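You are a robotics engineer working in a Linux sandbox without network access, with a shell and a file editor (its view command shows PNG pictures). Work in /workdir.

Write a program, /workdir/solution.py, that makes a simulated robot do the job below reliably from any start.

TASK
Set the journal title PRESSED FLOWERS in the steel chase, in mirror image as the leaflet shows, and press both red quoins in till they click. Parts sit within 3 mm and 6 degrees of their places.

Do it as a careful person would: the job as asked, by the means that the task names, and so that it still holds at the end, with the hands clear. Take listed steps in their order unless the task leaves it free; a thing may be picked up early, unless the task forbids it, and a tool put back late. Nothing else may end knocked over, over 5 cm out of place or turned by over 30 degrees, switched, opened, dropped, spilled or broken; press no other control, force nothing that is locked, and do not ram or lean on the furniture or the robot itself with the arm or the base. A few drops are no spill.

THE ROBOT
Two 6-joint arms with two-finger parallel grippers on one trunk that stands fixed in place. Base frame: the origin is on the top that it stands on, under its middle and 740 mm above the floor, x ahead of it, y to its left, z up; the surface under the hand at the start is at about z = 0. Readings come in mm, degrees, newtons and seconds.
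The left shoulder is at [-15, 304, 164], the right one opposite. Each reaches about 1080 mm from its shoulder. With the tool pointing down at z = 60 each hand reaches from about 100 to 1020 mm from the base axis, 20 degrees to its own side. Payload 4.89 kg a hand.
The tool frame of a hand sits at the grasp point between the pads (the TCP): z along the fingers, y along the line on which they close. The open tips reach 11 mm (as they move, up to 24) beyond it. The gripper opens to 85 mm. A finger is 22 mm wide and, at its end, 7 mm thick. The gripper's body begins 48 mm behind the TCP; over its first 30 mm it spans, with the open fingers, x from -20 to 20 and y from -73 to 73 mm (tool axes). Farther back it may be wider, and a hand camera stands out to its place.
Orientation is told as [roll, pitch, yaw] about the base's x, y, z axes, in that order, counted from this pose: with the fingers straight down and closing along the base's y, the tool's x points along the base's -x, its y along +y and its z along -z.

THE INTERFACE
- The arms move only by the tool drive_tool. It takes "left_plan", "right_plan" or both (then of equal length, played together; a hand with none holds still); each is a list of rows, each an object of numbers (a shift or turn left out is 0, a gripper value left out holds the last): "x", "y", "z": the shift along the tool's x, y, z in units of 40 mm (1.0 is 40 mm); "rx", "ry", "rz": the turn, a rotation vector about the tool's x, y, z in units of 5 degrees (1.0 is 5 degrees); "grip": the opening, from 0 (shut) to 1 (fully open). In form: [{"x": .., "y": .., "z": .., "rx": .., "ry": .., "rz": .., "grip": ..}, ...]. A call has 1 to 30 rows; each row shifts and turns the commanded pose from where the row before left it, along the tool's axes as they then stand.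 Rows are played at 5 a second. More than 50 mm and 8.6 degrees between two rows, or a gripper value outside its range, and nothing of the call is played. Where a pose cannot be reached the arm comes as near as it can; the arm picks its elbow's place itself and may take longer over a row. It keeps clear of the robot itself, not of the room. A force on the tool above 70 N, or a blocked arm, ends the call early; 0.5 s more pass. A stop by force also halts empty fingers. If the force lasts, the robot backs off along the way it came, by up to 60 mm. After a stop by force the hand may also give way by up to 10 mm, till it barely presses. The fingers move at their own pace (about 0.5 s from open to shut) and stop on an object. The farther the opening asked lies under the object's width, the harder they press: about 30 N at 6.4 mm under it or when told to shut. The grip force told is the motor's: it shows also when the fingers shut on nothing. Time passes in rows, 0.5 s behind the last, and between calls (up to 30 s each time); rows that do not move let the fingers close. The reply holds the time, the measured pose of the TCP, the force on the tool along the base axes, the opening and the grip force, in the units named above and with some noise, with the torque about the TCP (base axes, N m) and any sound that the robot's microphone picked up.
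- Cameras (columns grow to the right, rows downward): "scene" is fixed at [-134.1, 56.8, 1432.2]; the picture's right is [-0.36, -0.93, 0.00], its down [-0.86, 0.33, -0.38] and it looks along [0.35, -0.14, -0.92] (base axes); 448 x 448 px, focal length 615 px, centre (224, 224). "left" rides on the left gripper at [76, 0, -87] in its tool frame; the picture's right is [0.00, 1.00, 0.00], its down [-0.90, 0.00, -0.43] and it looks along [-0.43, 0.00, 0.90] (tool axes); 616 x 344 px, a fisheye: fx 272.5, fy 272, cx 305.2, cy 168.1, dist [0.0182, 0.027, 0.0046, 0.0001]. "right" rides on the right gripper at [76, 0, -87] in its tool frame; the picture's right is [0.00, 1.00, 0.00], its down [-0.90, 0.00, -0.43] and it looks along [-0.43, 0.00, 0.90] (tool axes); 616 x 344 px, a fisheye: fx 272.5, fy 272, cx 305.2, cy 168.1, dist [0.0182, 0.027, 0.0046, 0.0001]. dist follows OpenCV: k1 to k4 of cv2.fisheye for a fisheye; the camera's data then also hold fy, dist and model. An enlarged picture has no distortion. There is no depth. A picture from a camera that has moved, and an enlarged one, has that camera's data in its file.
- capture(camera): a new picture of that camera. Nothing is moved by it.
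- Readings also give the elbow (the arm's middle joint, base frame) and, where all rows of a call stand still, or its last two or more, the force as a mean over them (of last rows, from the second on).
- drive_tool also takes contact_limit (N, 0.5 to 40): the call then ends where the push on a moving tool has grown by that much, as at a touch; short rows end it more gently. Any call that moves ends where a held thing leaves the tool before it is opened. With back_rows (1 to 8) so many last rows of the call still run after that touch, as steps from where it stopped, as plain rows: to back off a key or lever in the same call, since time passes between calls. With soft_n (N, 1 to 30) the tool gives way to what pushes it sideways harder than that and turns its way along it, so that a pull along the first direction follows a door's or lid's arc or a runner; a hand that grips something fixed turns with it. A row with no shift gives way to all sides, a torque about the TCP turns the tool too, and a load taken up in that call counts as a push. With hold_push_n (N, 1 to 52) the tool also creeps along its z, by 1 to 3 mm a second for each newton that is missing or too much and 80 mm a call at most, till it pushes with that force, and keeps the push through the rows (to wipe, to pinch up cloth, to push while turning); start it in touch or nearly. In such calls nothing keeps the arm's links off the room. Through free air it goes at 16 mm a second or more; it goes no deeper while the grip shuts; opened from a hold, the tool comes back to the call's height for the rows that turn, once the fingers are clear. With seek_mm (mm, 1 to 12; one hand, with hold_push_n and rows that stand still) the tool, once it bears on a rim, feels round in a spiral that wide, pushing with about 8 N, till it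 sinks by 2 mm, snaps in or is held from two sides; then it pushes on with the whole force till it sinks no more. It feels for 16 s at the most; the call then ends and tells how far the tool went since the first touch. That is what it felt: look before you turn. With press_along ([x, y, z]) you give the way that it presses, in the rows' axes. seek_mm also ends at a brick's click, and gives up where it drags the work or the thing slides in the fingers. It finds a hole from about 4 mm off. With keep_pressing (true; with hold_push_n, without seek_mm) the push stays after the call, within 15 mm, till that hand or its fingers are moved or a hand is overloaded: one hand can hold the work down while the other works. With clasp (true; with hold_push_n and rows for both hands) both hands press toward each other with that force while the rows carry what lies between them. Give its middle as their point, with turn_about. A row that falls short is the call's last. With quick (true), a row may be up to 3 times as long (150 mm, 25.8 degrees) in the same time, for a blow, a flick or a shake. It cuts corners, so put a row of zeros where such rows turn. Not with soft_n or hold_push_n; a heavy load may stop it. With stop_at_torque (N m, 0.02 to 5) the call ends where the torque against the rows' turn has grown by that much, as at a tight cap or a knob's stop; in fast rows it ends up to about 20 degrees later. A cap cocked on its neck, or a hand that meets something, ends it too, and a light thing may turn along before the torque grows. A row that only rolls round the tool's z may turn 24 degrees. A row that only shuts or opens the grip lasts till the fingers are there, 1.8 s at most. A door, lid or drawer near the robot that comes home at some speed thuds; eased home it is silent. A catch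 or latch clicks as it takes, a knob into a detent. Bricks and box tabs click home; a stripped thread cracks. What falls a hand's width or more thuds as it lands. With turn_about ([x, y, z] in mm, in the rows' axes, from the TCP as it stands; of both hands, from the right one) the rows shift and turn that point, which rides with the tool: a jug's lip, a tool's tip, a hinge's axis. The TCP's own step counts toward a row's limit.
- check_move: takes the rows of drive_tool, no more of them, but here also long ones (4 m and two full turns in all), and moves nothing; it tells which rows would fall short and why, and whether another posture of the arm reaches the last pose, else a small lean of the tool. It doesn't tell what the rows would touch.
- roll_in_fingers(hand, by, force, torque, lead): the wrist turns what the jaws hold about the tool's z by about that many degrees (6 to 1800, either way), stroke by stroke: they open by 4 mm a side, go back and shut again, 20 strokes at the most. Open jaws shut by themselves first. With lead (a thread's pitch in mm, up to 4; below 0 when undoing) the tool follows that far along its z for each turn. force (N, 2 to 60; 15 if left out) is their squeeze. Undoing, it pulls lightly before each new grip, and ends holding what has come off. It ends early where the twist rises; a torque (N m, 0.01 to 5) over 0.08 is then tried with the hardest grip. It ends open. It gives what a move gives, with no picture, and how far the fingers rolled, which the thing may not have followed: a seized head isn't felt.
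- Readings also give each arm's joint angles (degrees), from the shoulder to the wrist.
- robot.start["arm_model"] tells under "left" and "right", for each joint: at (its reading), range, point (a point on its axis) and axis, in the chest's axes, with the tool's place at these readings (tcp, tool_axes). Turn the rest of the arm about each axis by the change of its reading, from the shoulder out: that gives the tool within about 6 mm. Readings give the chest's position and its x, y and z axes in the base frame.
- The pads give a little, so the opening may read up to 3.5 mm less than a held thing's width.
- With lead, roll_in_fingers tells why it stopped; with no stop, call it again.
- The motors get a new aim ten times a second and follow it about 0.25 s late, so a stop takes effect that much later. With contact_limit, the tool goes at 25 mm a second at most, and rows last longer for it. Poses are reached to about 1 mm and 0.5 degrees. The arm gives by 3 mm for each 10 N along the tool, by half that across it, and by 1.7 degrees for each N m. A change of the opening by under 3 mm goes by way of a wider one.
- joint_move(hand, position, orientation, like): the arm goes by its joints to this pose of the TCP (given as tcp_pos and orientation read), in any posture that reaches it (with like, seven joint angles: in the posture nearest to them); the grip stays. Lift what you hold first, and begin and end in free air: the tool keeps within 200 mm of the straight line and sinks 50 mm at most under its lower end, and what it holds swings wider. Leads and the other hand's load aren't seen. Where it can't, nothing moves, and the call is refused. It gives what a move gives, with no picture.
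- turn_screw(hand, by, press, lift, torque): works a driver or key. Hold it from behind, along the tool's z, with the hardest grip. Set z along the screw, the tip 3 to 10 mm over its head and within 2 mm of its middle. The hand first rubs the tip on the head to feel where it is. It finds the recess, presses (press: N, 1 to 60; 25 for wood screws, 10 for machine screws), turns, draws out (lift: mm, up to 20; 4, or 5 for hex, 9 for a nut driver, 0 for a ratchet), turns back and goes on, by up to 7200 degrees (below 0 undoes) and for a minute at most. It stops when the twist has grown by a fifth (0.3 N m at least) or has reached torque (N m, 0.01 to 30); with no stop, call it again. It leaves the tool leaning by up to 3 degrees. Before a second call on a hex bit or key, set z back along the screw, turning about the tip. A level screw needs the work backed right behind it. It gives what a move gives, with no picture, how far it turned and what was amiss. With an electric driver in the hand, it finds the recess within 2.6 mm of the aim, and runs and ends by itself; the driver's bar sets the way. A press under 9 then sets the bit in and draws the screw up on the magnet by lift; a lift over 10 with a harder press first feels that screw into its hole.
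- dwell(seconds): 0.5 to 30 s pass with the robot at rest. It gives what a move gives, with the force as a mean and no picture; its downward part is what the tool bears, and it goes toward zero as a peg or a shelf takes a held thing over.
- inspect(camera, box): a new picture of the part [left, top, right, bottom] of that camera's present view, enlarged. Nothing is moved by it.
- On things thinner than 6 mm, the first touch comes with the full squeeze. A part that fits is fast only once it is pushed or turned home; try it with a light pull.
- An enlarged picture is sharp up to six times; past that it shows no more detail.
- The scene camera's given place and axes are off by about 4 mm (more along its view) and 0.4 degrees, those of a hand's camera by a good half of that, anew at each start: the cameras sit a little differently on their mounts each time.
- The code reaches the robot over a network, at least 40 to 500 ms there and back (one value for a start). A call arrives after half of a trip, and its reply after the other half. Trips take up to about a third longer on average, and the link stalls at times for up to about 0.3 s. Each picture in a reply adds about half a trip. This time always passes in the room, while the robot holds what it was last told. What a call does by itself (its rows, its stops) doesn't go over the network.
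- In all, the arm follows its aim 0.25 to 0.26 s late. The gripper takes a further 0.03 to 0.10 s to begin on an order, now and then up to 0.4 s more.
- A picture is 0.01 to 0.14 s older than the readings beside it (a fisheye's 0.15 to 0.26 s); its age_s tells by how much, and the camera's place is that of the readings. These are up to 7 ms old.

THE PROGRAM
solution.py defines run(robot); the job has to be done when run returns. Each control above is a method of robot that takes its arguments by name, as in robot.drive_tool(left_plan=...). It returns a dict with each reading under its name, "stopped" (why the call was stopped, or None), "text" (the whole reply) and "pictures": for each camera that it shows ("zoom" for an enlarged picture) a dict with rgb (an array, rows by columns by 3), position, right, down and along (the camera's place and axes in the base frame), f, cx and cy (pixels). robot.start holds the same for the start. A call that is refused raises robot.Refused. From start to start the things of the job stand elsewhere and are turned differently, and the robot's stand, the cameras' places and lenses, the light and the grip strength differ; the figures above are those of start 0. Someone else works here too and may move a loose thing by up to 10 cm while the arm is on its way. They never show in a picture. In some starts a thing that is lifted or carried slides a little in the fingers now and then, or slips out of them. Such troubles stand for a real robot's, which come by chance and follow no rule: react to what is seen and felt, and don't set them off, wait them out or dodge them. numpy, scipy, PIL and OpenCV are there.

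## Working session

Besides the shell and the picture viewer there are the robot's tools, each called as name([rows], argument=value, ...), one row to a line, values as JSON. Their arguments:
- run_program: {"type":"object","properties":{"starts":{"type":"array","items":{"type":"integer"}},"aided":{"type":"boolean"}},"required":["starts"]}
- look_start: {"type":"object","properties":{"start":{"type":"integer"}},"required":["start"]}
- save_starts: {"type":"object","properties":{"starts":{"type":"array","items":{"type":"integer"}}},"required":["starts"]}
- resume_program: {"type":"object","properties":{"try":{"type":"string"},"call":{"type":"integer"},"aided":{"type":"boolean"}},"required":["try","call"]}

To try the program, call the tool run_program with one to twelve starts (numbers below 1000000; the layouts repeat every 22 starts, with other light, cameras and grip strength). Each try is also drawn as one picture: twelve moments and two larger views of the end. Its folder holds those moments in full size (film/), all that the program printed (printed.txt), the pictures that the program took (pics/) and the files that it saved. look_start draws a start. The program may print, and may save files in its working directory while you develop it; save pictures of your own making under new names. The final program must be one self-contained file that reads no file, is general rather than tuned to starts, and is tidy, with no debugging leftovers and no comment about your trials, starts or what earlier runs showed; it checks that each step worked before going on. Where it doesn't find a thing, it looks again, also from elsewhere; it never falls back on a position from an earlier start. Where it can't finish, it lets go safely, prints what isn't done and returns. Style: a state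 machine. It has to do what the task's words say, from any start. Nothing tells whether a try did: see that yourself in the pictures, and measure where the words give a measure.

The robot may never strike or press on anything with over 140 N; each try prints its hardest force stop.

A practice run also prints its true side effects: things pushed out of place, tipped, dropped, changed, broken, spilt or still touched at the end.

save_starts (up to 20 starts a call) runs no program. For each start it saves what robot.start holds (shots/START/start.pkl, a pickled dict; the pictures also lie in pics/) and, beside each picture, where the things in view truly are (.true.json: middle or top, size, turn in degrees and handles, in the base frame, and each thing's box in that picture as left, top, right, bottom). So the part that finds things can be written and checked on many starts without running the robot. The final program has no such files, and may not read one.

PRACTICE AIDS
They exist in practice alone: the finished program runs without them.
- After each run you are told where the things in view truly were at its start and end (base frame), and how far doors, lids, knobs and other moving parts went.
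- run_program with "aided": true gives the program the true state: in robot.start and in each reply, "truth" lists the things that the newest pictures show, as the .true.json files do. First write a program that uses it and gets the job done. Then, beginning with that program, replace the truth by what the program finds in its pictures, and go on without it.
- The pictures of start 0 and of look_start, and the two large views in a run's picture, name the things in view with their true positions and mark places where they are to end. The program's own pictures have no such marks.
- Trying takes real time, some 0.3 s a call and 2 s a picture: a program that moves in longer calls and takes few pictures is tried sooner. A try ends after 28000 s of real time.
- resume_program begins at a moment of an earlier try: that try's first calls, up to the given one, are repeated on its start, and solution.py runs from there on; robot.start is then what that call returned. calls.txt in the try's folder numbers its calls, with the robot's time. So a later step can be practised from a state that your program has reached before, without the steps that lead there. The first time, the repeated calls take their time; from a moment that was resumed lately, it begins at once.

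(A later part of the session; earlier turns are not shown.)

```bash
cd /workdir; cat src/35_parts.py
```

```text
# --------------------------------------------------------------------------- the parts


class Part:
    """A letter, spacer or quoin as last seen; a "block" is a letter whose face hasn't been read."""

    def __init__(self, kind, frame, support=1.0, scale=0.0):
        self.kind, self.frame, self.support = kind, frame, support
        self.close = scale > 3.2        # seen from near enough to be grasped
        self.sides_seen = None          # from how many sides it was examined, if it was

    @property
    def corners(self):
        return self.frame(body(self.kind))

    @property
    def upright(self):
        return self.frame.axes[2, 2] > 0.99

    @property
    def askew(self):
        return np.abs(self.frame.axes[2]).max() < 0.99

    @property
    def vague(self):
        """Whether it is unknown how wide it will be between the fingers."""
        return self.askew or self.kind == "block"

    @property
    def trust(self):
        examined = bool(self.sides_seen) and self.kind not in TOP_TINTS
        return self.support + 0.5 * (self.kind != "block") + 0.3 * self.close + 0.5 * examined

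    def box(self, margin):
        return Box(self.frame, SIZES[self.kind], margin)

    def distance(self, point):
        return np.linalg.norm(self.frame.origin[:2] - point[:2])

    def fills(self, slot):
        return self.distance(slot.frame.origin) < 2.6 and abs(wrap(self.frame.yaw - slot.frame.yaw)) < 4


def resting(kind, frame, view, floor):
    """The frame, moved along the camera's ray till the part stands on the floor at this height."""
    return Frame(frame.axes, view.at_height(frame.origin, floor - (body(kind) @ frame.axes[2]).min()))


def fit_resting(kind, frame, views, floors):
    """Fits a part that stands on one of these floors, where the first picture shows this frame."""
    fits = [fit(kind, resting(kind, frame, views[0], floor), views) for floor in floors]
    return Part(kind, *max(fits, key=lambda found: found[1]), views[0].scale(frame.origin))


@functools.lru_cache(maxsize=None)
def letter_stamps():
    """For each letter and each 10 degrees, a filter that gives how much lighter the wood is than the ink."""
    stamps = []
    for letter in GLYPHS:
        ink, half = [loop for _, loop in marks(letter)], SIZES[letter][0] / 2 - 0.5
        areas = [(1, [rectangle(-half, half, -11.5, 11.5)] + ink), (-1, ink)]
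        stamps.append([stamp(areas, yaw, 17).ravel() for yaw in range(0, 360, 10)])
    return np.array(stamps)


def likely_letters(view, face):
    """The letters, with their frames, that may be printed near the origin of this plane."""
    logs, _ = view.flattened(face, (25, 25))
    windows = np.lib.stride_tricks.sliding_window_view(logs[..., 0], (35, 35)).reshape(17 * 17, -1)
    contrast = letter_stamps() @ np.ascontiguousarray(windows.T)
    found = []
    for letter, table in zip(GLYPHS, contrast):
        best = table.max(1).argmax()
        for near in (best, best + 18):
            yaws = np.arange(near - 1, near + 2) % 36
            yaw, row, column = np.unravel_index(table[yaws].argmax(), (3, 17, 17))
            place = Frame.flat(column - 8, row - 8, -SIZES[letter][2] / 2, 10 * yaws[yaw])
            found.append((table[yaws].max(), letter, face @ place))
    found.sort(key=lambda entry: -entry[0])
    return [(letter, frame) for value, letter, frame in found[:5] if value > max(0.3, 0.8 * found[0][0])]


def likeness(part, view):
    """The correlation between the picture and the letter's face with a little of its dark surround."""
    size, ink = SIZES[part.kind], [loop for _, loop in marks(part.kind)]
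    logs, _ = view.flattened(part.frame @ Frame.flat(0, 0, size[2] / 2, 0), (13, 13), 0.5)
    face = stamp([(1, [rectangle(-size[0] / 2, size[0] / 2, -DEPTH / 2, DEPTH / 2)] + ink)], 0, 13, 0.5)
    return np.corrcoef(np.exp(logs[..., 0]).ravel(), cv2.GaussianBlur(face, (0, 0), 1).ravel())[0, 1]


def read_letter(view, point, floors):
    likely = likely_letters(view, Frame.flat(*point, 0))
    parts = [fit_resting(letter, frame, [view], floors) for letter, frame in likely]
    for part in parts:
        part.support = (part.support + likeness(part, view)) / 2
    return max((part for part in parts if part.support > 0.6), key=lambda part: part.support, default=None)


def read_side(block, view):
    """The letter on an upright face of a block that has fallen over, if the picture shows one."""
    parts = []
    for axis in np.vstack([np.eye(3), -np.eye(3)]):
        out, middle = block.frame.axes @ axis, block.frame(axis * SIZES["block"] / 2)
        if abs(out[2]) < 0.5 and out @ unit(view.camera.origin - middle) > 0.25:
            for letter, frame in likely_letters(view, Frame(np.c_[np.cross(Z, out), Z, out], middle)):
                square = np.round(block.frame.axes.T @ frame.axes)
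                if np.abs(square).sum() == 3:
                    floor = block.corners[:, 2].min()
                    parts.append(fit_resting(letter, Frame(block.frame.axes @ square, frame.origin), [view], [floor]))
    return max((part for part in parts if part.support > 0.7), key=lambda part: part.support + likeness(part, view),
               default=None)


def find_in_hand(kind, frame, view):
    """A held part, which may have slid or swung in the fingers since it had this frame."""
    doubts, found = (3, 1, 3, 0, 0.2, 0.02), []
    for along, down in ((0, 0), (0, 4), (0, -4), (4, 0), (-4, 0), (0, 8)):
        start = Frame(frame.axes, frame.origin + view.tool.axes @ (along, 0, down))
        found.append(Part(kind, *fit(kind, start, [view], (3, 2, 1.2, 0.7), doubts, view.tool)))
        if found[-1].support > 0.8:
            break
    return max(found, key=lambda part: part.support)


def top_colour(part, view):
    """How clearly the picture has the colour of a spacer or quoin where its top should be; 0.25 is enough."""
    size = SIZES[part.kind]
    logs, _ = view.flattened(part.frame @ Frame.flat(0, 0, size[2] / 2 + 1, 0), size[:2] / 2 - 3)
    return np.percentile((logs - view.arm.table) @ TOP_TINTS[part.kind], 25)


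def find_in_slot(slot, before, view):
    """The part that stands in this slot, behind the one before, or a little short of it; or None."""
    if slot.kind == "quoin":
        return slot if top_colour(slot, view) > 0.25 else None
    views = [view if slot.kind in GLYPHS else view.without(before.corners)]
    fits = [fit(slot.kind, slot.frame @ Frame.flat(-short, 0, 0, 0), views) for short in (0, 3, 6)]
    part = Part(slot.kind, *max(fits, key=lambda found: found[1]), view.scale(slot.frame.origin))
    return part if part.support + (0 if slot.kind in GLYPHS else top_colour(part, view) / 2) > 0.65 else None


def is_set(slot, view):
    """Whether a picture of the whole chase shows the right part in this slot."""
    if slot.kind in TOP_TINTS:
        return top_colour(slot, view) > 0.25
    part = find_in_slot(slot, None, view)
    return part is not None and part.fills(slot)


def covering(kind, view, points, turns, floor, count):
    """Of the frames with these axes on this floor, the few whose silhouettes best match points of a level plane."""
    ways = turn("z", np.arange(0, 360, 15)[:, None])[:, :2, 0]
    middle, corners = points.mean(0), body(kind) @ turns.transpose(0, 2, 1)
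    origins = view.at_height(middle[None], floor - corners[..., 2:].min(1))
    silhouettes = view.at_height(origins[:, None] + corners, middle[2])
    over = (points[:, :2] @ ways.T).max(0) - (silhouettes[..., :2] @ ways.T).max(1)
    shifts = 2 * over @ ways / len(ways)
    best = np.argsort(np.std(over - shifts @ ways.T, axis=1))[:count]
    return [Frame(turns[i], origins[i] + np.r_[shifts[i], 0]) for i in best]


def match_blob(kind, views, points, floors):
    """The part, standing, lying or leaning, whose silhouette covers these points of a level plane; or None."""
    view, scale = views[0], views[0].scale(points.mean(0))
    yaws, rests = turn("z", np.arange(0, 180, 10)[:, None]), [np.eye(3), turn("y", 90), turn("x", 90)]
    if kind == "quoin" and scale > 3:
        rests += [turn("y", -90), turn("x", -90), turn("x", 180)]
    guesses = [covering(kind, view, points, yaws @ rest, floors[0], 1)[0] for rest in rests]
    flat = max((fit_resting(kind, frame, views, floors) for frame in guesses),
               key=lambda part: part.support + 0.08 * part.upright)
    enough = 0.25 if kind == "block" else 0.4
    if flat.support < (0.6 if len(views) > 1 else enough):
        turns = Rotation.random(2000, 0).as_matrix()
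        guesses = [frame for floor in floors for frame in covering(kind, view, points, turns, floor, 6)]
        parts = [Part(kind, *fit(kind, frame, views, (4, 2.5, 1.2, 0.7), LEANING), scale) for frame in guesses]
        for part in sorted(parts, key=lambda part: -part.support):
            if part.support > max(0.45, flat.support + 0.15) and part.corners[:, 2].min() > floors[0] - 3:
                return part
    return flat if flat.support > enough else None


def colour_masks(logs):
    """Where a picture, less the table's colour, has the colour of each kind of part."""
    red, yellow = logs[..., 0] - logs[..., 1], logs[..., 1] - logs[..., 2]
    return {"quoin": (red > 0.5) & (yellow < 0.25),
            "narrow spacer": (yellow > 0.4) & (yellow > 1.35 * red),
            "wide spacer": (logs @ TINTS["wide spacer"] > 0.5) & (yellow < -0.15),
            "block": (red > 0.12) & (red < 0.6) & (yellow > 0.1) & (yellow < 0.6)}


def disc(diameter):
    return cv2.getStructuringElement(cv2.MORPH_ELLIPSE, (diameter, diameter))


def find_parts(views, floors_at, height, set_parts):
    """The parts with tops at about this height that the first picture shows whole; the others help to measure them.

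    floors_at tells at what heights a part may stand at a point.
    """
    view = views[0]
    plane = Frame.flat(*view.at_height(view.camera((0, 0, 100)), height), 0)
    half = round(min(480 / view.scale(plane.origin), 300))
    logs, seen = view.flattened(plane, (half, half))
    logs, parts = logs - view.arm.table, []

    def points_of(mask):
        return plane(np.c_[columns - half, rows - half, 0 * rows])

    def take(part):
        if part and view.sees(part.corners) and all(other.distance(part.frame.origin) > 9 for other in parts):
            parts.append(part)

    ink = cv2.morphologyEx(logs[..., 0].astype(np.float32), cv2.MORPH_BLACKHAT, disc(7))
    warm = cv2.dilate(((logs[..., 0] - logs[..., 2] > 0.1) & (logs[..., 0] > -0.3)).astype(np.uint8), disc(5))
    inky = cv2.GaussianBlur(np.clip(ink - 0.15, 0, 0.6) * warm * seen, (0, 0), 5)
    for point in points_of((inky == ndimage.maximum_filter(inky, 11)) & (inky > 0.06)):
        if floors_at(point) and all(part.distance(point) > 9 for part in parts):
            take(read_letter(view, point, floors_at(point)))
    for kind, mask in colour_masks(cv2.GaussianBlur(logs, (0, 0), 0.7)).items():
        wooden = kind == "block"
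        alike = parts + set_parts if wooden else parts if kind == "narrow spacer" else []
        rest = [each.without(*(part.corners for part in alike)) for each in views]
        mask = cv2.morphologyEx(mask.astype(np.uint8), cv2.MORPH_CLOSE, disc(7 if wooden else 3))
        mask &= cv2.erode(rest[0].flattened(plane, (half, half))[1].astype(np.uint8), disc(3))
        count, labels = cv2.connectedComponents(cv2.morphologyEx(mask, cv2.MORPH_OPEN, disc(11 if wooden else 7)))
        for label in range(1, count):
            points = points_of(labels == label)
            if 150 < len(points) < 1500 and floors_at(points.mean(0)):
                take(match_blob(kind, rest, points, floors_at(points.mean(0))))
    return parts
```

```bash
cd /workdir; cat src/40_bench.py
```

```text
# --------------------------------------------------------------------------- the bench


def slots():
    """What goes where in the chase, in the leaflet's order."""
    for y, kinds in ROWS:
        end = POCKET_END
        for kind in kinds:
            yield kind, Frame.flat(end - SIZES[kind][0] / 2, y, POCKET_FLOOR + SIZES[kind][2] / 2, 0)
            end -= SIZES[kind][0]
    for y, _ in ROWS:
        yield "quoin", Frame.flat((end - POCKET_END) / 2, y, POCKET_FLOOR + SIZES["quoin"][2] / 2, 0)


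SLOTS = list(slots())


class Bench:
    """What is known of the things on the table."""

    def __init__(self):
        self.chase, self.leaflet = None, None
        self.loose, self.filled, self.bare_spots = [], 0, []

    @property
    def due(self):
        return SLOTS[self.filled][0]

    def slot(self, index):
        return Part(SLOTS[index][0], self.chase @ SLOTS[index][1])

    def set_parts(self):
        return [self.slot(i) for i in range(self.filled)]

    def chase_box(self, margin):
        return Box(self.chase @ Frame.flat(0, 0, CHASE_SIZE[2] / 2, 0), CHASE_SIZE, margin)

    def room(self, height):
        """The mast, the leaflet, bounds short of the walls, and a floor at this height."""
        leaflet, width = (self.leaflet, LEAFLET_WIDTH) if self.leaflet else (Frame.flat(425, 0, 0, 0), 900)
        board = leaflet @ Frame(turn("y", -LEAFLET_SLOPE), (0, 0, 0)) @ Frame.flat(LEAFLET_LENGTH / 2, 0, -70, 0)
        return [Box(Frame.flat(0, 0, height - 100, 0), (4000, 4000, 200), 0), Box(board, (LEAFLET_LENGTH, width, 140), 8),
                Box(Frame.flat(-18, 0, 107, 0), (190, 60, 30), 5), Box(Frame.flat(770, 0, 0, 0), (200, 4000, 3000), 0),
                *(Box(Frame.flat(0, y, 0, 0), (4000, 200, 3000), 0) for y in (-920, 920)),
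                *(Box(Frame.flat(0, 0, 45, yaw), (100, 42, 90), 4) for yaw in (0, 45, 90, 135))]

    def for_travel(self):
        return self.room(36)

    def for_work(self, without=None):
        """All that the hand must keep clear of when it goes down to a part."""
        return (self.room(1.5) + [self.chase_box(0.7)] + [part.box(0.2) for part in self.set_parts()]
                + [part.box(3) for part in self.loose if part is not without])

    def floors_at(self, point):
        """The heights at which a part may stand there."""
        if abs(point[1]) > 640 or not -110 < point[0] < 680:
            return ()
        if any(part.distance(point) < 20 for part in self.set_parts()):
            return POCKET_FLOOR, CHASE_SIZE[2], TYPE_TOP
        if self.chase_box(0).distance(np.r_[point[:2], 1]) < 0:
            return POCKET_FLOOR, CHASE_SIZE[2]
        return 0.0, TRAY_FLOOR

    def on_chase(self, part):
        return self.chase_box(0).distance(part.frame.origin * (1, 1, 0) + Z) < 5

    def is_loose(self, part, views):
        """Whether this is neither a part that is already set nor a red mark of the chase."""
        if part.frame.origin[2] < TYPE_TOP and any(other.distance(part.frame.origin) < 7 for other in self.set_parts()):
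            return False
        x, y, _ = self.chase.inverse()(views[0].at_height(part.frame.origin, POCKET_FLOOR + 3))
        at_mark = part.kind == "quoin" and -100 < x < -55 and abs(abs(y) - ROWS[0][0]) < 14
        return not at_mark or len(views) > 1 and part.support > 0.5

    def parts_in(self, views, height=25.0):
        views = [view.without(self.leaflet(body("leaflet"))) for view in views]
        parts = find_parts(views, self.floors_at, height, self.set_parts())
        return [part for part in parts if self.is_loose(part, views)]

    def note(self, parts):
        """Takes in parts that were just seen, unless a better sight of the same is at hand."""
        for part in sorted(parts, key=lambda part: part.trust):
            near = [old for old in self.loose if old.distance(part.frame.origin) < 13]
            if not any(old.trust > part.trust + 0.2 and old.distance(part.frame.origin) < 7 for old in near):
                self.loose = [old for old in self.loose if old not in near] + [part]

    def renew(self, part, views):
        """Takes in pictures of a part's place; gives what lies there now."""
        seen = self.parts_in(views, max(25.0, part.corners[:, 2].max()))
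        if all(other.distance(part.frame.origin) > 13 for other in seen):
            self.forget(part)
        self.note(seen)
        return min((other for other in self.loose if other.distance(part.frame.origin) <= 13),
                   key=lambda other: other.distance(part.frame.origin), default=None)

    def forget(self, part):
        self.loose = [other for other in self.loose if other is not part]

    def doubtful(self):
        """Parts that may be something else than they seemed from afar, the likeliest first."""
        needed = [kind for kind, _ in SLOTS[self.filled:]]
        kinds = [part.kind for part in self.loose]
        return sorted((part for part in self.loose if part.sides_seen is None and (
            part.kind == "block" or not part.close and kinds.count(part.kind) > needed.count(part.kind) + (part.kind in "BT"))),
            key=lambda part: -part.support - (part.kind == "block"))

    def map_bare_table(self, views):
        centre = np.array([290.0, 0.0, 0.0])
        picture = mosaic(views, centre, (200, 400), 2)
        coloured = (np.abs(picture @ (1, -1, 0)) > 0.14) | (picture[..., 0] == 0)
        rows, columns = np.nonzero(ndimage.distance_transform_edt(np.pad(~coloured, 1))[1:-1:10, 1:-1:10] > 11)
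        self.bare_spots = list(centre + np.c_[20 * columns - 200, 20 * rows - 400, 0 * rows])

    def free_spots(self, part):
        """Places on the bare table with room round them, the roomiest and handiest first."""
        others = [other for other in self.loose if other is not part]

        def room(spot):
            return min([other.distance(spot) - 20 for other in others] + [self.chase_box(0).distance(spot),
                       -self.leaflet.inverse()(spot)[0] - 30, np.hypot(*spot[:2]) - 140, 70])

        spots = []
        for spot in sorted(self.bare_spots, key=lambda spot: part.distance(spot) - 8 * room(spot)):
            if room(spot) > 25 and part.distance(spot) > 20 and all(np.linalg.norm(spot - s) > 45 for s in spots):
                spots.append(spot)
        return spots[:12]


# --------------------------------------------------------------------------- grasps

RISE = 42.0             # how high parts are lifted
TIPS_ABOVE_FOOT = 12.5  # so that the tips stay above the chase when the part is down in it
PADS_BEHIND = 2.5       # so that the pads stay off the part that was set before
BAR_OPENING = 38.0      # to go over a bar of the chase
PLAY = 3.0              # how far short of its place a letter or spacer goes down


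def grip_frame(closing, back, tips, width):
    """The tool in a part's frame: closing along one way, coming from another, the middle of its tips at a point."""
    return Frame(np.c_[np.cross(back, closing), closing, -back], tips + tip_reach(width) * back)


def twins(part):
    """The part's frames that look alike."""
    return [part.frame @ Frame.flat(0, 0, 0, yaw) for yaw in ((0,) if part.kind in GLYPHS and part.kind != "O" else (0, 180))]


def setting_grips(kind):
    width, _, height = SIZES[kind]
    tips = np.array([min(0, width / 2 - PAD_HALF_WIDTH - PADS_BEHIND), 0, TIPS_ABOVE_FOOT - height / 2])
    return [grip_frame(way, Z, tips, DEPTH) for way in (Y, -Y)]


def shifting_grips(part):
    """Grips to take a part elsewhere, each with the way in the part that is then up; first those that right it."""
    up, size = part.frame.axes[2], SIZES[part.kind]
    if not part.askew:
        up = np.round(up)
    normals = sorted(np.vstack([np.eye(3), -np.eye(3)]), key=lambda normal: abs(normal @ up))
    sides = [unit(normal - (normal @ up) * up) for normal in normals[:4]]
    if part.vague:
        better = sides if part.sides_seen == 4 and not part.askew else []
    else:
        better = sides if up[2] < 0 else [] if up[2] > 0 else [Z, -Z] if "spacer" in part.kind else [Z]
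    ways = [(new_up, way * np.cross(up, new_up), new_up, lean, 0, 0)
            for lean in (45, 35, 55, 25, 65) for new_up in better for way in (1, -1)]
    variants = itertools.product((0, 12, -12, 24, -24, 34, -34, 44, -44), (0, 4.5, 8), (0, 6, -6))
    ways += [(up, closing, np.cross(closing, up), *variant)
             for variant in sorted(variants, key=lambda variant: np.abs(variant) @ (1, 3, 2)) for closing in sides]
    for new_up, closing, toward, lean, higher, aside in ways:
        back = math.cos(math.radians(lean)) * up + math.sin(math.radians(lean)) * toward
        tips = (higher - 3 * part.askew) * up + aside * toward
        for axis in (up, new_up):
            corner = tips @ axis + np.abs(axis) @ size / 2 - PAD_HALF_WIDTH * abs(np.cross(back, closing) @ axis)
            tips = tips + axis * max(0, 3 - corner)
        yield grip_frame(closing, back, tips, np.abs(closing) @ size), new_up


def entrance(arm, tool, openings, obstacles, load, rise=RISE):
    """The arm's pose for this frame of the tool, and one above it with a clear way between them; or None."""
    pose = arm.pose_for(tool)
    if all(arm.clearance(pose, obstacles, opening) >= 0 for opening in openings):
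        for way, carried in ((Z, None), (-tool.axes[:, 2], load)):
            above = shifted(pose, way * rise / way[2])
            if arm.clearance(np.linspace(pose, above, 7)[1:], obstacles, max(openings), carried) >= 0:
                return pose, above
    return None


class Plan:
    """How an arm takes a part, and where to: its slot, or else a spot of the table to take it anew from."""

    def __init__(self, bench, arm, part, frame, grip, name):
        self.arm, self.part, self.grip, self.name = arm, part, grip, name
        self.width = np.abs(grip.axes[:, 1]) @ SIZES[part.kind]
        self.pick, self.put, self.spot = None, None, None
        obstacles, narrowest = bench.for_work(part), SIZES[part.kind].min() if part.vague else self.width
        for play in (18, 12, 8) if part.vague else (12, 9, 6):
            self.opening = self.width + play
            self.pick = entrance(arm, frame @ grip, (self.opening, narrowest), obstacles, self.load)
            if self.pick:
                break

    @property
    def load(self):
        return self.grip.inverse()(body(self.part.kind))

    def aim_at_slot(self, bench):
        tool = bench.slot(bench.filled).frame @ Frame.flat(0 if self.part.kind == "quoin" else -PLAY, 0, 0, 0) @ self.grip
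        self.spot = None
        self.put = entrance(self.arm, tool, (DEPTH + 8, DEPTH), bench.for_work(self.part), self.load, RISE - POCKET_FLOOR)
        return self.put

    def aim_at_table(self, bench, up, handy):
        """Chooses a spot to put the part down with this way up; if handy, one from which it can go to its slot."""
        kind, obstacles, arms = self.part.kind, bench.for_work(self.part), (self.arm, self.arm.other)
        across = unit(np.cross(self.grip.axes[:, 1], up))
        rest, height = np.array([across, np.cross(up, across), up]), np.abs(up) @ SIZES[kind] / 2
        handy = handy and up[2] > 0.99 and kind == bench.due
        for spot in bench.free_spots(self.part):
            for yaw in sorted(range(0, 360, 30), key=lambda yaw: abs(wrap(yaw - self.pick[0][5]))):
                self.spot = Frame(turn("z", yaw) @ rest, spot + height * Z)
                tool, placed = self.spot @ self.grip, Part(kind, self.spot)
                self.put = entrance(self.arm, tool, (self.width + 10, self.width), obstacles, self.load)
                if self.put and (not handy or any(setting_plans(bench, arms, placed))):
                    return self.put
        return None


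def setting_plans(bench, arms, part):
    """The ways to take an upright part straight to the next slot."""
    for arm, frame, (i, grip) in itertools.product(arms, twins(part), enumerate(setting_grips(part.kind))):
        plan = Plan(bench, arm, part, frame, grip, (arm.name, i, *np.round((frame @ grip).axes[:2, 0]).tolist()))
        if plan.pick and plan.aim_at_slot(bench):
            yield plan


def shifting_plans(bench, arms, part):
    """The ways to take a part to a spot of the table."""
    in_vain = 0
    for (grip, up), arm in itertools.product(shifting_grips(part), arms):
        tool = part.frame @ grip
        plan = Plan(bench, arm, part, part.frame, grip, (arm.name, *np.round(tool.axes[:2, ::2] * 2).ravel().tolist()))
        if plan.pick and plan.aim_at_table(bench, up, handy=in_vain < 4 or not bench.on_chase(part)):
            yield plan
        elif plan.pick:
            in_vain += 1
        if in_vain > 8:
            return


def room_at_slots(bench, arms, chase):
    """The room that a hand has to spare at the tightest of the empty slots, if the chase lies there."""
    def room(arm, tool):
        pose = arm.pose_for(tool)
        return arm.clearance([pose, shifted(pose, RISE * Z)], bench.room(-50), DEPTH + 8)

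    return min(max(room(arm, chase @ frame @ grip) for arm in arms for grip in setting_grips(kind))
               for kind, frame in SLOTS[bench.filled:])


def drawing_plans(bench, arms, leeway):
    """The ways (arm, grip, shift) to draw the chase by a bar to where the hands have room, the shortest first."""
    obstacles = bench.room(1.5) + [part.box(3) for part in bench.loose + bench.set_parts()]
    grips = [grip_frame(way, Z, (x, y, POCKET_FLOOR + 3), DEPTH)
             for x in (0, -20, 20, -40, 40, -55, 55) for y in BARS for way in (Y, -Y)]
    shifts = [length * turn("z", yaw) @ X for length in range(15, leeway + 1, 15) for yaw in range(0, 360, 30)]
    rooms = [room_at_slots(bench, arms, Frame(np.eye(3), shift) @ bench.chase) for shift in shifts]
    options = sorted(zip(rooms, shifts), key=lambda option: (-min(option[0], 7), np.linalg.norm(option[1]) - option[0] / 9))
    for room, shift in options:
        if room > 0 and all(bench.chase_box(0).distance(part.corners - shift).min() > 2
                            for part in bench.loose if not bench.on_chase(part)):
            for grip, arm in itertools.product(grips, arms):
                way_in = entrance(arm, bench.chase @ grip, (BAR_OPENING,), obstacles, None)
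                if way_in and arm.clearance(shifted(way_in[0], shift), bench.room(1.5), BAR_OPENING) >= 0:
                    yield arm, grip, shift
```

```bash
cd /workdir; cat src/50_job.py
```

```text
# --------------------------------------------------------------------------- the job

SURVEY = ((490, 130, 280), (490, 380, 280), (360, 370, 220), (350, 110, 220), (200, 140, 220))    # for the left hand
SEARCH = [(x, side * y) for side in (1, -1) for x, y in ((110, 130), (300, 100), (440, 120), (500, 420), (260, 420), (120, 300))]


class Stuck(Exception):
    """The job can't go on."""


def pose_looking(point, distance, yaw, slant):
    """The tool's pose from which its camera sees a point, slant degrees from straight above."""
    pitch = 15 - slant
    ray = turn("z", yaw) @ turn("y", -slant) @ -Z
    return np.r_[point - distance * ray - axes_of((0, 0, 0, 0, pitch, yaw)) @ CAMERA_PLACE, 0, pitch, yaw]


class Job:
    """The state machine. Each state is a method that does one step, checks it, and returns the next state."""

    def __init__(self, robot):
        self.robot, self.bench = robot, Bench()
        self.arms = [Arm(robot, "left"), Arm(robot, "right")]
        self.arms[0].other, self.arms[1].other = self.arms[::-1]
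        self.arm = self.arms[0]         # the arm at work; the other one waits
        self.views, self.plan, self.part = [], None, None
        self.failed, self.vantages, self.efforts, self.locked = set(), None, {}, False
        self.leeway = 45                # how far the chase may still be drawn from its place

    def run(self):
        state = self.rise
        try:
            while state:
                state = state()
        except (Stuck, self.robot.Refused) as reason:
            self.give_up(reason)

    # ----- helpers

    def spend(self, step, most):
        """Counts an attempt at a step, for the part that is due."""
        key = step, self.bench.filled
        self.efforts[key] = self.efforts.get(key, 0) + 1
        if self.efforts[key] > most:
            raise Stuck(f"too many attempts to {step}")
        return self.efforts[key]

    def use(self, arm):
        """Makes this arm the one at work, once the other is out of its way."""
        if arm.other.stance is not arm.other.park or arm is not self.arm:
            if not any(self.travel(arm.other, arm.other.park) for _ in range(2)):
                raise Stuck(f"the {arm.other.name} arm can't make way")
            arm.other.stance = arm.other.park
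        self.arm = arm

    def load(self, arm):
        return self.plan.load if arm.loaded and self.plan else None

    def travel(self, arm, goal, opening=None):
        """Takes the tool to a pose by a clear route, setting an empty hand's opening; tells whether it got there."""
        goal, obstacles, load = arm.unwound(goal), self.bench.for_travel(), self.load(arm)
        opening = opening if load is None else None
        width = max(arm.opening, opening or 0)
        for path in itertools.islice(arm.routes(arm.pose, goal, obstacles, width, load), 4):
            if arm.allows(path):
                return not arm.follow(path[1:], opening=opening) and arm.settle(goal, 3)
        return False

    def nearest_first(self, point):
        return sorted(self.arms, key=lambda arm: self.effort(arm, point))

    def effort(self, arm, point):
        return abs(np.linalg.norm(point[:2] - arm.base[:2]) - 400) + 220 * (arm is not self.arm)

    def look_at(self, point, radius, distance, ways, arms=None):
        """A picture of a point from the first of these ways (yaw, slant) that an arm can take; or None."""
        for arm in arms or self.nearest_first(point):
            for yaw, slant in ways:
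                pose = arm.unwound(pose_looking(point, distance, yaw, slant))
                if arm.clearance(pose, self.bench.for_travel(), 60) >= 0:
                    self.use(arm)
                    if self.travel(arm, pose, 60):
                        return arm.look(point, radius)
        return None

    def overlook(self, point, yaw, arms=None):
        """A wide picture of the table round a point."""
        ways = [(yaw + more, slant) for slant in (0, 15, 30) for more in (0, 90, -90, 180)]
        return self.look_at(np.r_[point[:2], 10], 190, 290, ways, arms)

    def measure(self, part, view):
        """What lies in a part's place now. A picture from a little aside tells how high a part without print lies."""
        arm, here, views = self.arm, self.arm.pose, [view]
        for aside in () if part.kind in GLYPHS else (40, -40):
            if len(views) < 2 and self.travel(arm, shifted(here, aside * axes_of(here)[:, 1])):
                views.append(arm.look(part.frame.origin, 50))
                self.travel(arm, here)
        return self.bench.renew(part, views)

    def track_chase(self):
        """Measures the chase from just above it; tells whether it is still about where it was."""
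        tool, load = Frame.tool(self.arm.pose), self.load(self.arm)
        view = self.arm.look(tool((45, 0, 60)), 125)
        chase, support = fit("chase", self.bench.chase, [view if load is None else view.without(tool(load))], (5, 2, 1))
        if support > 0.4:
            self.bench.chase = chase
        return support > 0.4

    def miss(self, point):
        """Has the next search begin round this point."""
        self.vantages = [(point, 0), (point, 120)] + [(xy, yaw) for yaw in (0, 100) for xy in SEARCH]

    def holds(self):
        return self.arm.loaded and (self.plan.part.vague or abs(self.arm.opening - self.plan.width) < 3.5)

    def aim_at_table(self):
        plan = self.plan
        return any(plan.aim_at_table(self.bench, plan.part.frame.axes[2], handy) for handy in (True, False))

    # ----- getting to know the table

    def rise(self):
        for arm in self.arms:
            arm.follow([np.r_[arm.pose[:2], max(arm.pose[2], 320), arm.pose[3:]]], contact_limit=15)
            arm.stance = arm.pose
        return self.survey

    def survey(self):
        """Pictures of the whole table; finds the chase and the leaflet in them."""
        self.spend("find the chase and the leaflet", 4)
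        again, self.views = len(self.views) > 0, []
        for arm in (self.arm, self.arm.other):
            self.use(arm)
            for x, y, z in SURVEY:
                if self.travel(arm, np.array([x, arm.side * y, z + 25 * again, 0, 13, -20 * arm.side * again]), FULL_OPENING):
                    self.views.append(arm.look(Frame.tool(arm.pose)(CAMERA_PLACE + (-57, 0, 295)), 180))
            own = [view for view in self.views if view.arm is arm]
            if not own:
                raise Stuck(f"the {arm.name} arm can't look over the table")
            arm.table = table_colour(own)
        (chase, chase_support), (leaflet, leaflet_support) = find_chase(self.views), find_leaflet(self.views)
        if chase_support < 0.03 or leaflet_support < 0.08:
            return self.survey
        self.bench.chase, self.bench.leaflet = chase, leaflet
        return self.calibrate

    def calibrate(self):
        """Sets each camera right by the chase, then finds the parts in the survey's pictures."""
        bench = self.bench
        for arm in (self.arm, self.arm.other):
            centre, views = bench.chase(CHASE_SIZE * Z), []
            for yaw in (-90, 0, 90):
                ways = [(arm.side * yaw + more, slant) for more in (0, 25, -25) for slant in (0, 15, 28)]
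                views.append(self.look_at(centre, 112, 185, ways, [arm]))
            views = [view for view in views if view]
            if len(views) < 2:
                return self.survey
            bench.chase, support = calibrate(arm, bench.chase, [view for view in self.views if view.arm is arm] + views)
            if support < 0.45:
                return self.survey
        bench.leaflet = fit("leaflet", bench.leaflet, self.views, (4, 2))[0]
        bench.map_bare_table(self.views)
        bench.loose = []
        bench.note([part for view in self.views for part in bench.parts_in([view])])
        self.miss(bench.chase.origin)
        return self.choose

    # ----- finding the next part

    def plans(self, parts):
        """The ways to bring one of these parts nearer to its slot that haven't failed, the easiest first."""
        bench = self.bench
        direct = [plan for part in parts if part.upright and part.kind == bench.due
                  for plan in setting_plans(bench, self.arms, part)]
        direct.sort(key=lambda plan: self.effort(plan.arm, plan.pick[0]) + 0.5 * abs(plan.pick[0][5] - plan.put[0][5])
                    + 0.3 * abs(plan.pick[0][5] - plan.arm.pose[5]) - 10 * plan.opening)
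        shifts = (plan for part in sorted(parts, key=lambda part: not part.upright)
                  for plan in shifting_plans(bench, self.nearest_first(part.frame.origin), part))
        return (plan for plan in itertools.chain(direct, shifts) if self.key(plan) not in self.failed)

    @staticmethod
    def key(plan):
        return plan.name, *np.round(plan.part.frame.origin[:2] / 30).tolist()

    def choose(self):
        """Picks the next thing to do. What has fallen on the chase comes first."""
        bench = self.bench
        if bench.filled == len(SLOTS):
            return self.review
        self.spend(f"find a way to the {bench.due}", 60)
        if room_at_slots(bench, self.arms, bench.chase) < (0 if bench.filled or not self.leeway else 5):
            return self.draw_chase
        strays = [part for part in bench.loose if bench.on_chase(part)]
        due = [part for part in bench.loose if part.kind == bench.due]
        unread = [part for part in bench.loose if part.kind == "block" and part.close and part.support > 0.45]
        for to_move, to_examine in (([], strays), ([part for part in strays if part.close], []),
                                    ([part for part in due if part.upright or part.sides_seen], due + bench.doubtful()),
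                                    (unread if bench.due in GLYPHS else [], [])):
            self.plan = next(self.plans(to_move), None)
            self.part = next((part for part in to_examine if part.sides_seen is None), None)
            if self.plan or self.part:
                return self.approach if self.plan else self.examine
        return self.search

    def draw_chase(self):
        """Draws the chase a little way out of a place where the hands can't work on it."""
        bench = self.bench
        arm, grip, shift = next(drawing_plans(bench, self.arms, self.leeway), (None,) * 3)
        if arm is None:
            self.leeway = 0
            if room_at_slots(bench, self.arms, bench.chase) < 0:
                raise Stuck("the hands have no room at the chase")
            return self.choose
        self.spend("draw the chase clear", 4)
        self.use(arm)
        if not self.travel(arm, shifted(arm.pose_for(bench.chase @ grip), RISE * Z), BAR_OPENING):
            return self.choose
        if not self.track_chase():
            return self.refind_chase
        if not arm.follow([arm.pose_for(bench.chase @ grip)], step=5, contact_limit=6):
            arm.grip(0)
            start = arm.pose
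            arm.follow([shifted(start, shift)], step=3, contact_limit=30)
            arm.grip(BAR_OPENING)
            bench.chase = Frame(np.eye(3), (arm.pose - start)[:3] * (1, 1, 0)) @ bench.chase
            self.leeway -= round(np.linalg.norm(shift))
        arm.follow([shifted(arm.pose, RISE * Z)], step=15)
        return self.choose if self.track_chase() else self.refind_chase

    def search(self):
        """Looks again, from the next place that is left."""
        if not self.vantages:
            raise Stuck(f"found no {self.bench.due} within reach")
        view = self.overlook(*self.vantages.pop(0))
        if view:
            self.bench.note(self.bench.parts_in([view]))
        return self.choose

    def examine(self):
        """Looks at a part closely, side by side, till it is clear what it is and how it lies."""
        bench, part, sides = self.bench, self.part, 0
        edge = heading(min(part.frame.axes.T, key=lambda axis: abs(axis[2])))
        for yaw in edge + np.array([0, 180, 90, 270]):
            ways = [(yaw + more, slant) for slant in (42, 32, 24) for more in (0, 25, -25)]
            view = self.look_at(part.frame.origin, 45, 155, ways)
            seen = view and self.measure(part, view)
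            if seen:
                sides, part = sides + 1, seen
                if part.kind == "block" and not part.askew:
                    part = read_side(part, view) or part
                if part.support > 0.5 and (part.kind != "block" or part.askew):
                    break
        part.sides_seen = sides
        if sides:
            bench.note([part])
        elif part not in bench.loose:
            self.miss(part.frame.origin)
        return self.choose

    def approach(self):
        """Goes above the part and measures it there."""
        plan = self.plan
        self.use(plan.arm)
        if not self.travel(plan.arm, plan.pick[1], plan.opening):
            self.failed.add(self.key(plan))
            return self.choose
        part = plan.part
        if not part.askew:      # a leaning part stays as it was examined, since few sides show it well
            part = self.measure(part, plan.arm.look(part.frame.origin, 58))
        if part is None:
            self.miss(plan.part.frame.origin)
            return self.search
        if part.kind != plan.part.kind:
            return self.choose
        if not part.close:
            self.failed.add(self.key(plan))
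            return self.choose
        self.part = part
        return self.line_up

    def line_up(self):
        """Plans the grasp anew for the part as it was just measured."""
        before, self.plan = self.plan, next(self.plans([self.part]), None)
        if self.plan is None:
            return self.choose
        if self.plan.arm is self.arm and np.abs(self.plan.pick[1] - self.arm.pose).max() < 13:
            return self.pick
        self.spend("reach the part", 12)
        if self.plan.name != before.name:
            self.failed.add(self.key(before))
        return self.approach

    # ----- moving it

    def pick(self):
        plan, arm = self.plan, self.arm
        self.spend("grasp the part", 10)
        pose, above = plan.pick
        arm.follow([above], opening=plan.opening)
        if arm.follow([pose], step=5, contact_limit=6):
            short = np.linalg.norm(arm.pose[:3] - pose[:3])
            arm.follow([shifted(arm.pose, 2 * Z)])
            if short > 3:
                arm.follow([above])
                self.failed.add(self.key(plan))
                plan.part.sides_seen = None
                return self.choose
        else:
            arm.settle(pose, 0.8)
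        plan.grip = (Frame.tool(pose) @ plan.grip.inverse()).inverse() @ Frame.tool(arm.pose)
        arm.grip(0)
        self.bench.forget(plan.part)
        caught = self.holds() and arm.follow([above], step=5, contact_limit=12) and self.holds()
        if caught:
            arm.follow([pose], step=2, contact_limit=20)
            self.locked = plan.part.kind == "quoin" and plan.part.fills(self.bench.slot(self.bench.filled))
            if self.locked:
                return self.release
        if self.holds() and not caught:
            return self.carry
        if caught or plan.part.askew:
            self.failed.add(self.key(plan))
        arm.grip(plan.opening)
        arm.follow([above])
        return self.lose

    def lose(self):
        """The part isn't in the hand: looks for it, beginning here."""
        slot = self.bench.slot(self.bench.filled)
        if slot.distance(self.arm.pose) < 40:
            self.bench.note([Part(slot.kind if slot.kind in TOP_TINTS else "block", slot.frame, 0)])
        self.arm.grip(40)
        self.miss(self.arm.pose[:3])
        return self.search

    def carry(self):
        plan, arm = self.plan, self.arm
        self.spend("carry the part", 12)
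        arrived = self.travel(arm, plan.put[1])
        if not self.holds():
            return self.lose
        if not arrived:
            return self.carry if arm.stopped else self.divert
        expected = Frame.tool(arm.pose) @ plan.grip.inverse()
        if plan.part.upright and plan.part.kind != "block":
            held = find_in_hand(plan.part.kind, expected, arm.look(expected.origin, 30))
            if held.support > 0.45:
                plan.grip = held.frame.inverse() @ Frame.tool(arm.pose)
            elif not plan.spot:
                return self.divert
        return self.put_down if plan.spot else self.aim

    def divert(self):
        """The part can't go where it was meant to as it is held: takes it to a spot of the table."""
        self.spend("put the part down", 4)
        self.failed.add(self.key(self.plan))
        if not self.aim_at_table():
            raise Stuck("no place to put the part down")
        return self.carry

    def put_down(self):
        plan, arm = self.plan, self.arm
        tool, placed = plan.spot @ plan.grip, Part(plan.part.kind, plan.spot)
        pose = arm.pose_for(tool)
        above = shifted(pose, plan.put[1][:3] - plan.put[0][:3])
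        arm.follow([above])
        if not arm.follow([shifted(pose, 4 * Z)], step=4, contact_limit=4):
            arm.follow([shifted(pose, -4 * Z)], step=1, contact_limit=3)
        if not self.holds():
            arm.follow([above])
            return self.lose
        if arm.pose[2] - pose[2] > TRAY_FLOOR + 7:
            arm.follow([above])
            self.bench.bare_spots = [spot for spot in self.bench.bare_spots if placed.distance(spot) > 45]
            return self.divert
        arm.follow([shifted(arm.pose, 0.5 * Z)])
        arm.grip(plan.width + 10)
        arm.follow([above], step=20)
        return self.choose if self.measure(placed, arm.look(plan.spot.origin, 58)) else self.lose

    # ----- setting it

    def aim(self):
        if not self.track_chase():
            return self.refind_chase
        return self.lower if self.plan.aim_at_slot(self.bench) else self.divert

    def refind_chase(self):
        """Looks for the chase from higher up, each time from another side."""
        attempt, bench = self.spend("find the chase again", 4), self.bench
        view = self.overlook(bench.chase.origin, self.arm.pose[5] + 60 * (attempt > 1), [self.arm])
        chase, support = find_chase([view]) if view else (None, 0)
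        if support < 0.4:
            return self.refind_chase
        bench.chase = chase
        if not self.arm.loaded:
            return self.lose
        return self.carry if self.plan.aim_at_slot(bench) else self.divert

    def lower(self):
        """Takes the part down into the pocket; where it meets the rim, the hand feels for the way in."""
        arm, (pose, above) = self.arm, self.plan.put
        self.spend("lower the part into the chase", 8)
        arm.clicked = False
        arm.follow([above])
        if not arm.follow([shifted(pose, 14 * Z)], step=5, contact_limit=6):
            arm.settle(shifted(pose, 14 * Z), 0.9)
            arm.follow([shifted(pose, -2 * Z)], step=2, contact_limit=5)
            if self.holds() and 5 < arm.pose[2] - pose[2] < 12:
                arm.drive([{}, {}], hold_push_n=7, seek_mm=3)
        if self.holds() and arm.pose[2] - pose[2] > 5:
            arm.follow([above])
            return self.carry
        return self.press if self.plan.part.kind == "quoin" else self.close_up

    def close_up(self):
        """Slides the part along the row up to the one before."""
        arm, along = self.arm, self.bench.chase.axes[:, 0]
        if self.holds():
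            arm.follow([shifted(arm.pose, 0.8 * Z)])
            way = (self.plan.put[0][:3] - arm.pose[:3]) @ along + PLAY + 0.2
            arm.follow([shifted(arm.pose, way * along)], step=0.8, contact_limit=6)
        return self.release

    def press(self):
        """Presses the quoin on down till it clicks. One that holds against a light pull is home too."""
        arm, above = self.arm, self.plan.put[1]
        for _ in range(3):
            if self.holds() and not arm.clicked:
                arm.follow([shifted(arm.pose, -6 * Z)], step=0.8, contact_limit=12)
        self.locked = arm.clicked
        if self.holds() and not self.locked:
            arm.follow([self.plan.put[0]])
            self.locked = bool(arm.follow([above], step=1, contact_limit=6)) and self.holds()
        return self.carry if self.holds() and not self.locked else self.release

    def release(self):
        self.arm.grip(DEPTH + 8)
        self.arm.follow([shifted(self.arm.pose, (RISE - POCKET_FLOOR) * Z)], step=15)
        return self.verify

    def verify(self):
        """Sees whether the part stands in its slot."""
        self.track_chase()
        bench, slot = self.bench, self.bench.slot(self.bench.filled)
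        view = self.arm.look(slot.frame.origin, 45)
        self.part = find_in_slot(slot, bench.slot(bench.filled - 1), view)
        if self.part is None:
            return self.lose
        if not self.part.fills(slot) or slot.kind == "quoin" and not self.locked:
            bench.note([self.part])
            return self.line_up
        bench.loose = [part for part in bench.loose if slot.distance(part.frame.origin) > 7]
        bench.filled += 1
        self.failed = set()
        self.miss(bench.chase.origin)
        return self.choose

    # ----- ending

    def review(self):
        """Looks over the locked chase, from another side if need be, and takes the hand away."""
        bench, unseen = self.bench, range(len(SLOTS))
        for yaw in bench.chase.yaw + np.array([90, -90, 0]):
            ways = [(yaw + more, slant) for slant in (0, 15, 28) for more in (0, 40, -40)]
            view = self.look_at(bench.chase(CHASE_SIZE * Z), 112, 185, ways) if unseen else None
            if view:
                bench.chase = fit("chase", bench.chase, [view])[0]
                unseen = [i for i in unseen if not is_set(bench.slot(i), view)]
        self.travel(self.arm, self.arm.park)
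        print("Not done: not seen in place:" if unseen else "Done.", ", ".join(SLOTS[i][0] for i in unseen))

    def give_up(self, reason):
        """Sets down what the hand holds, takes the hand away and tells what is left to do."""
        arm, plan = self.arm, self.plan
        with contextlib.suppress(self.robot.Refused):
            if arm.loaded and plan:
                if self.aim_at_table():
                    self.travel(arm, plan.put[1])
                arm.follow([np.r_[arm.pose[:2], 20, arm.pose[3:]]], step=3, contact_limit=3)
                arm.grip(plan.width + 10)
            arm.follow([shifted(arm.pose, RISE * Z)], contact_limit=10)
            self.travel(arm, arm.park)
        print(f"Not done ({reason}). Still to be set:", ", ".join(kind for kind, _ in SLOTS[self.bench.filled:]))


def run(robot):
    Job(robot).run()
```

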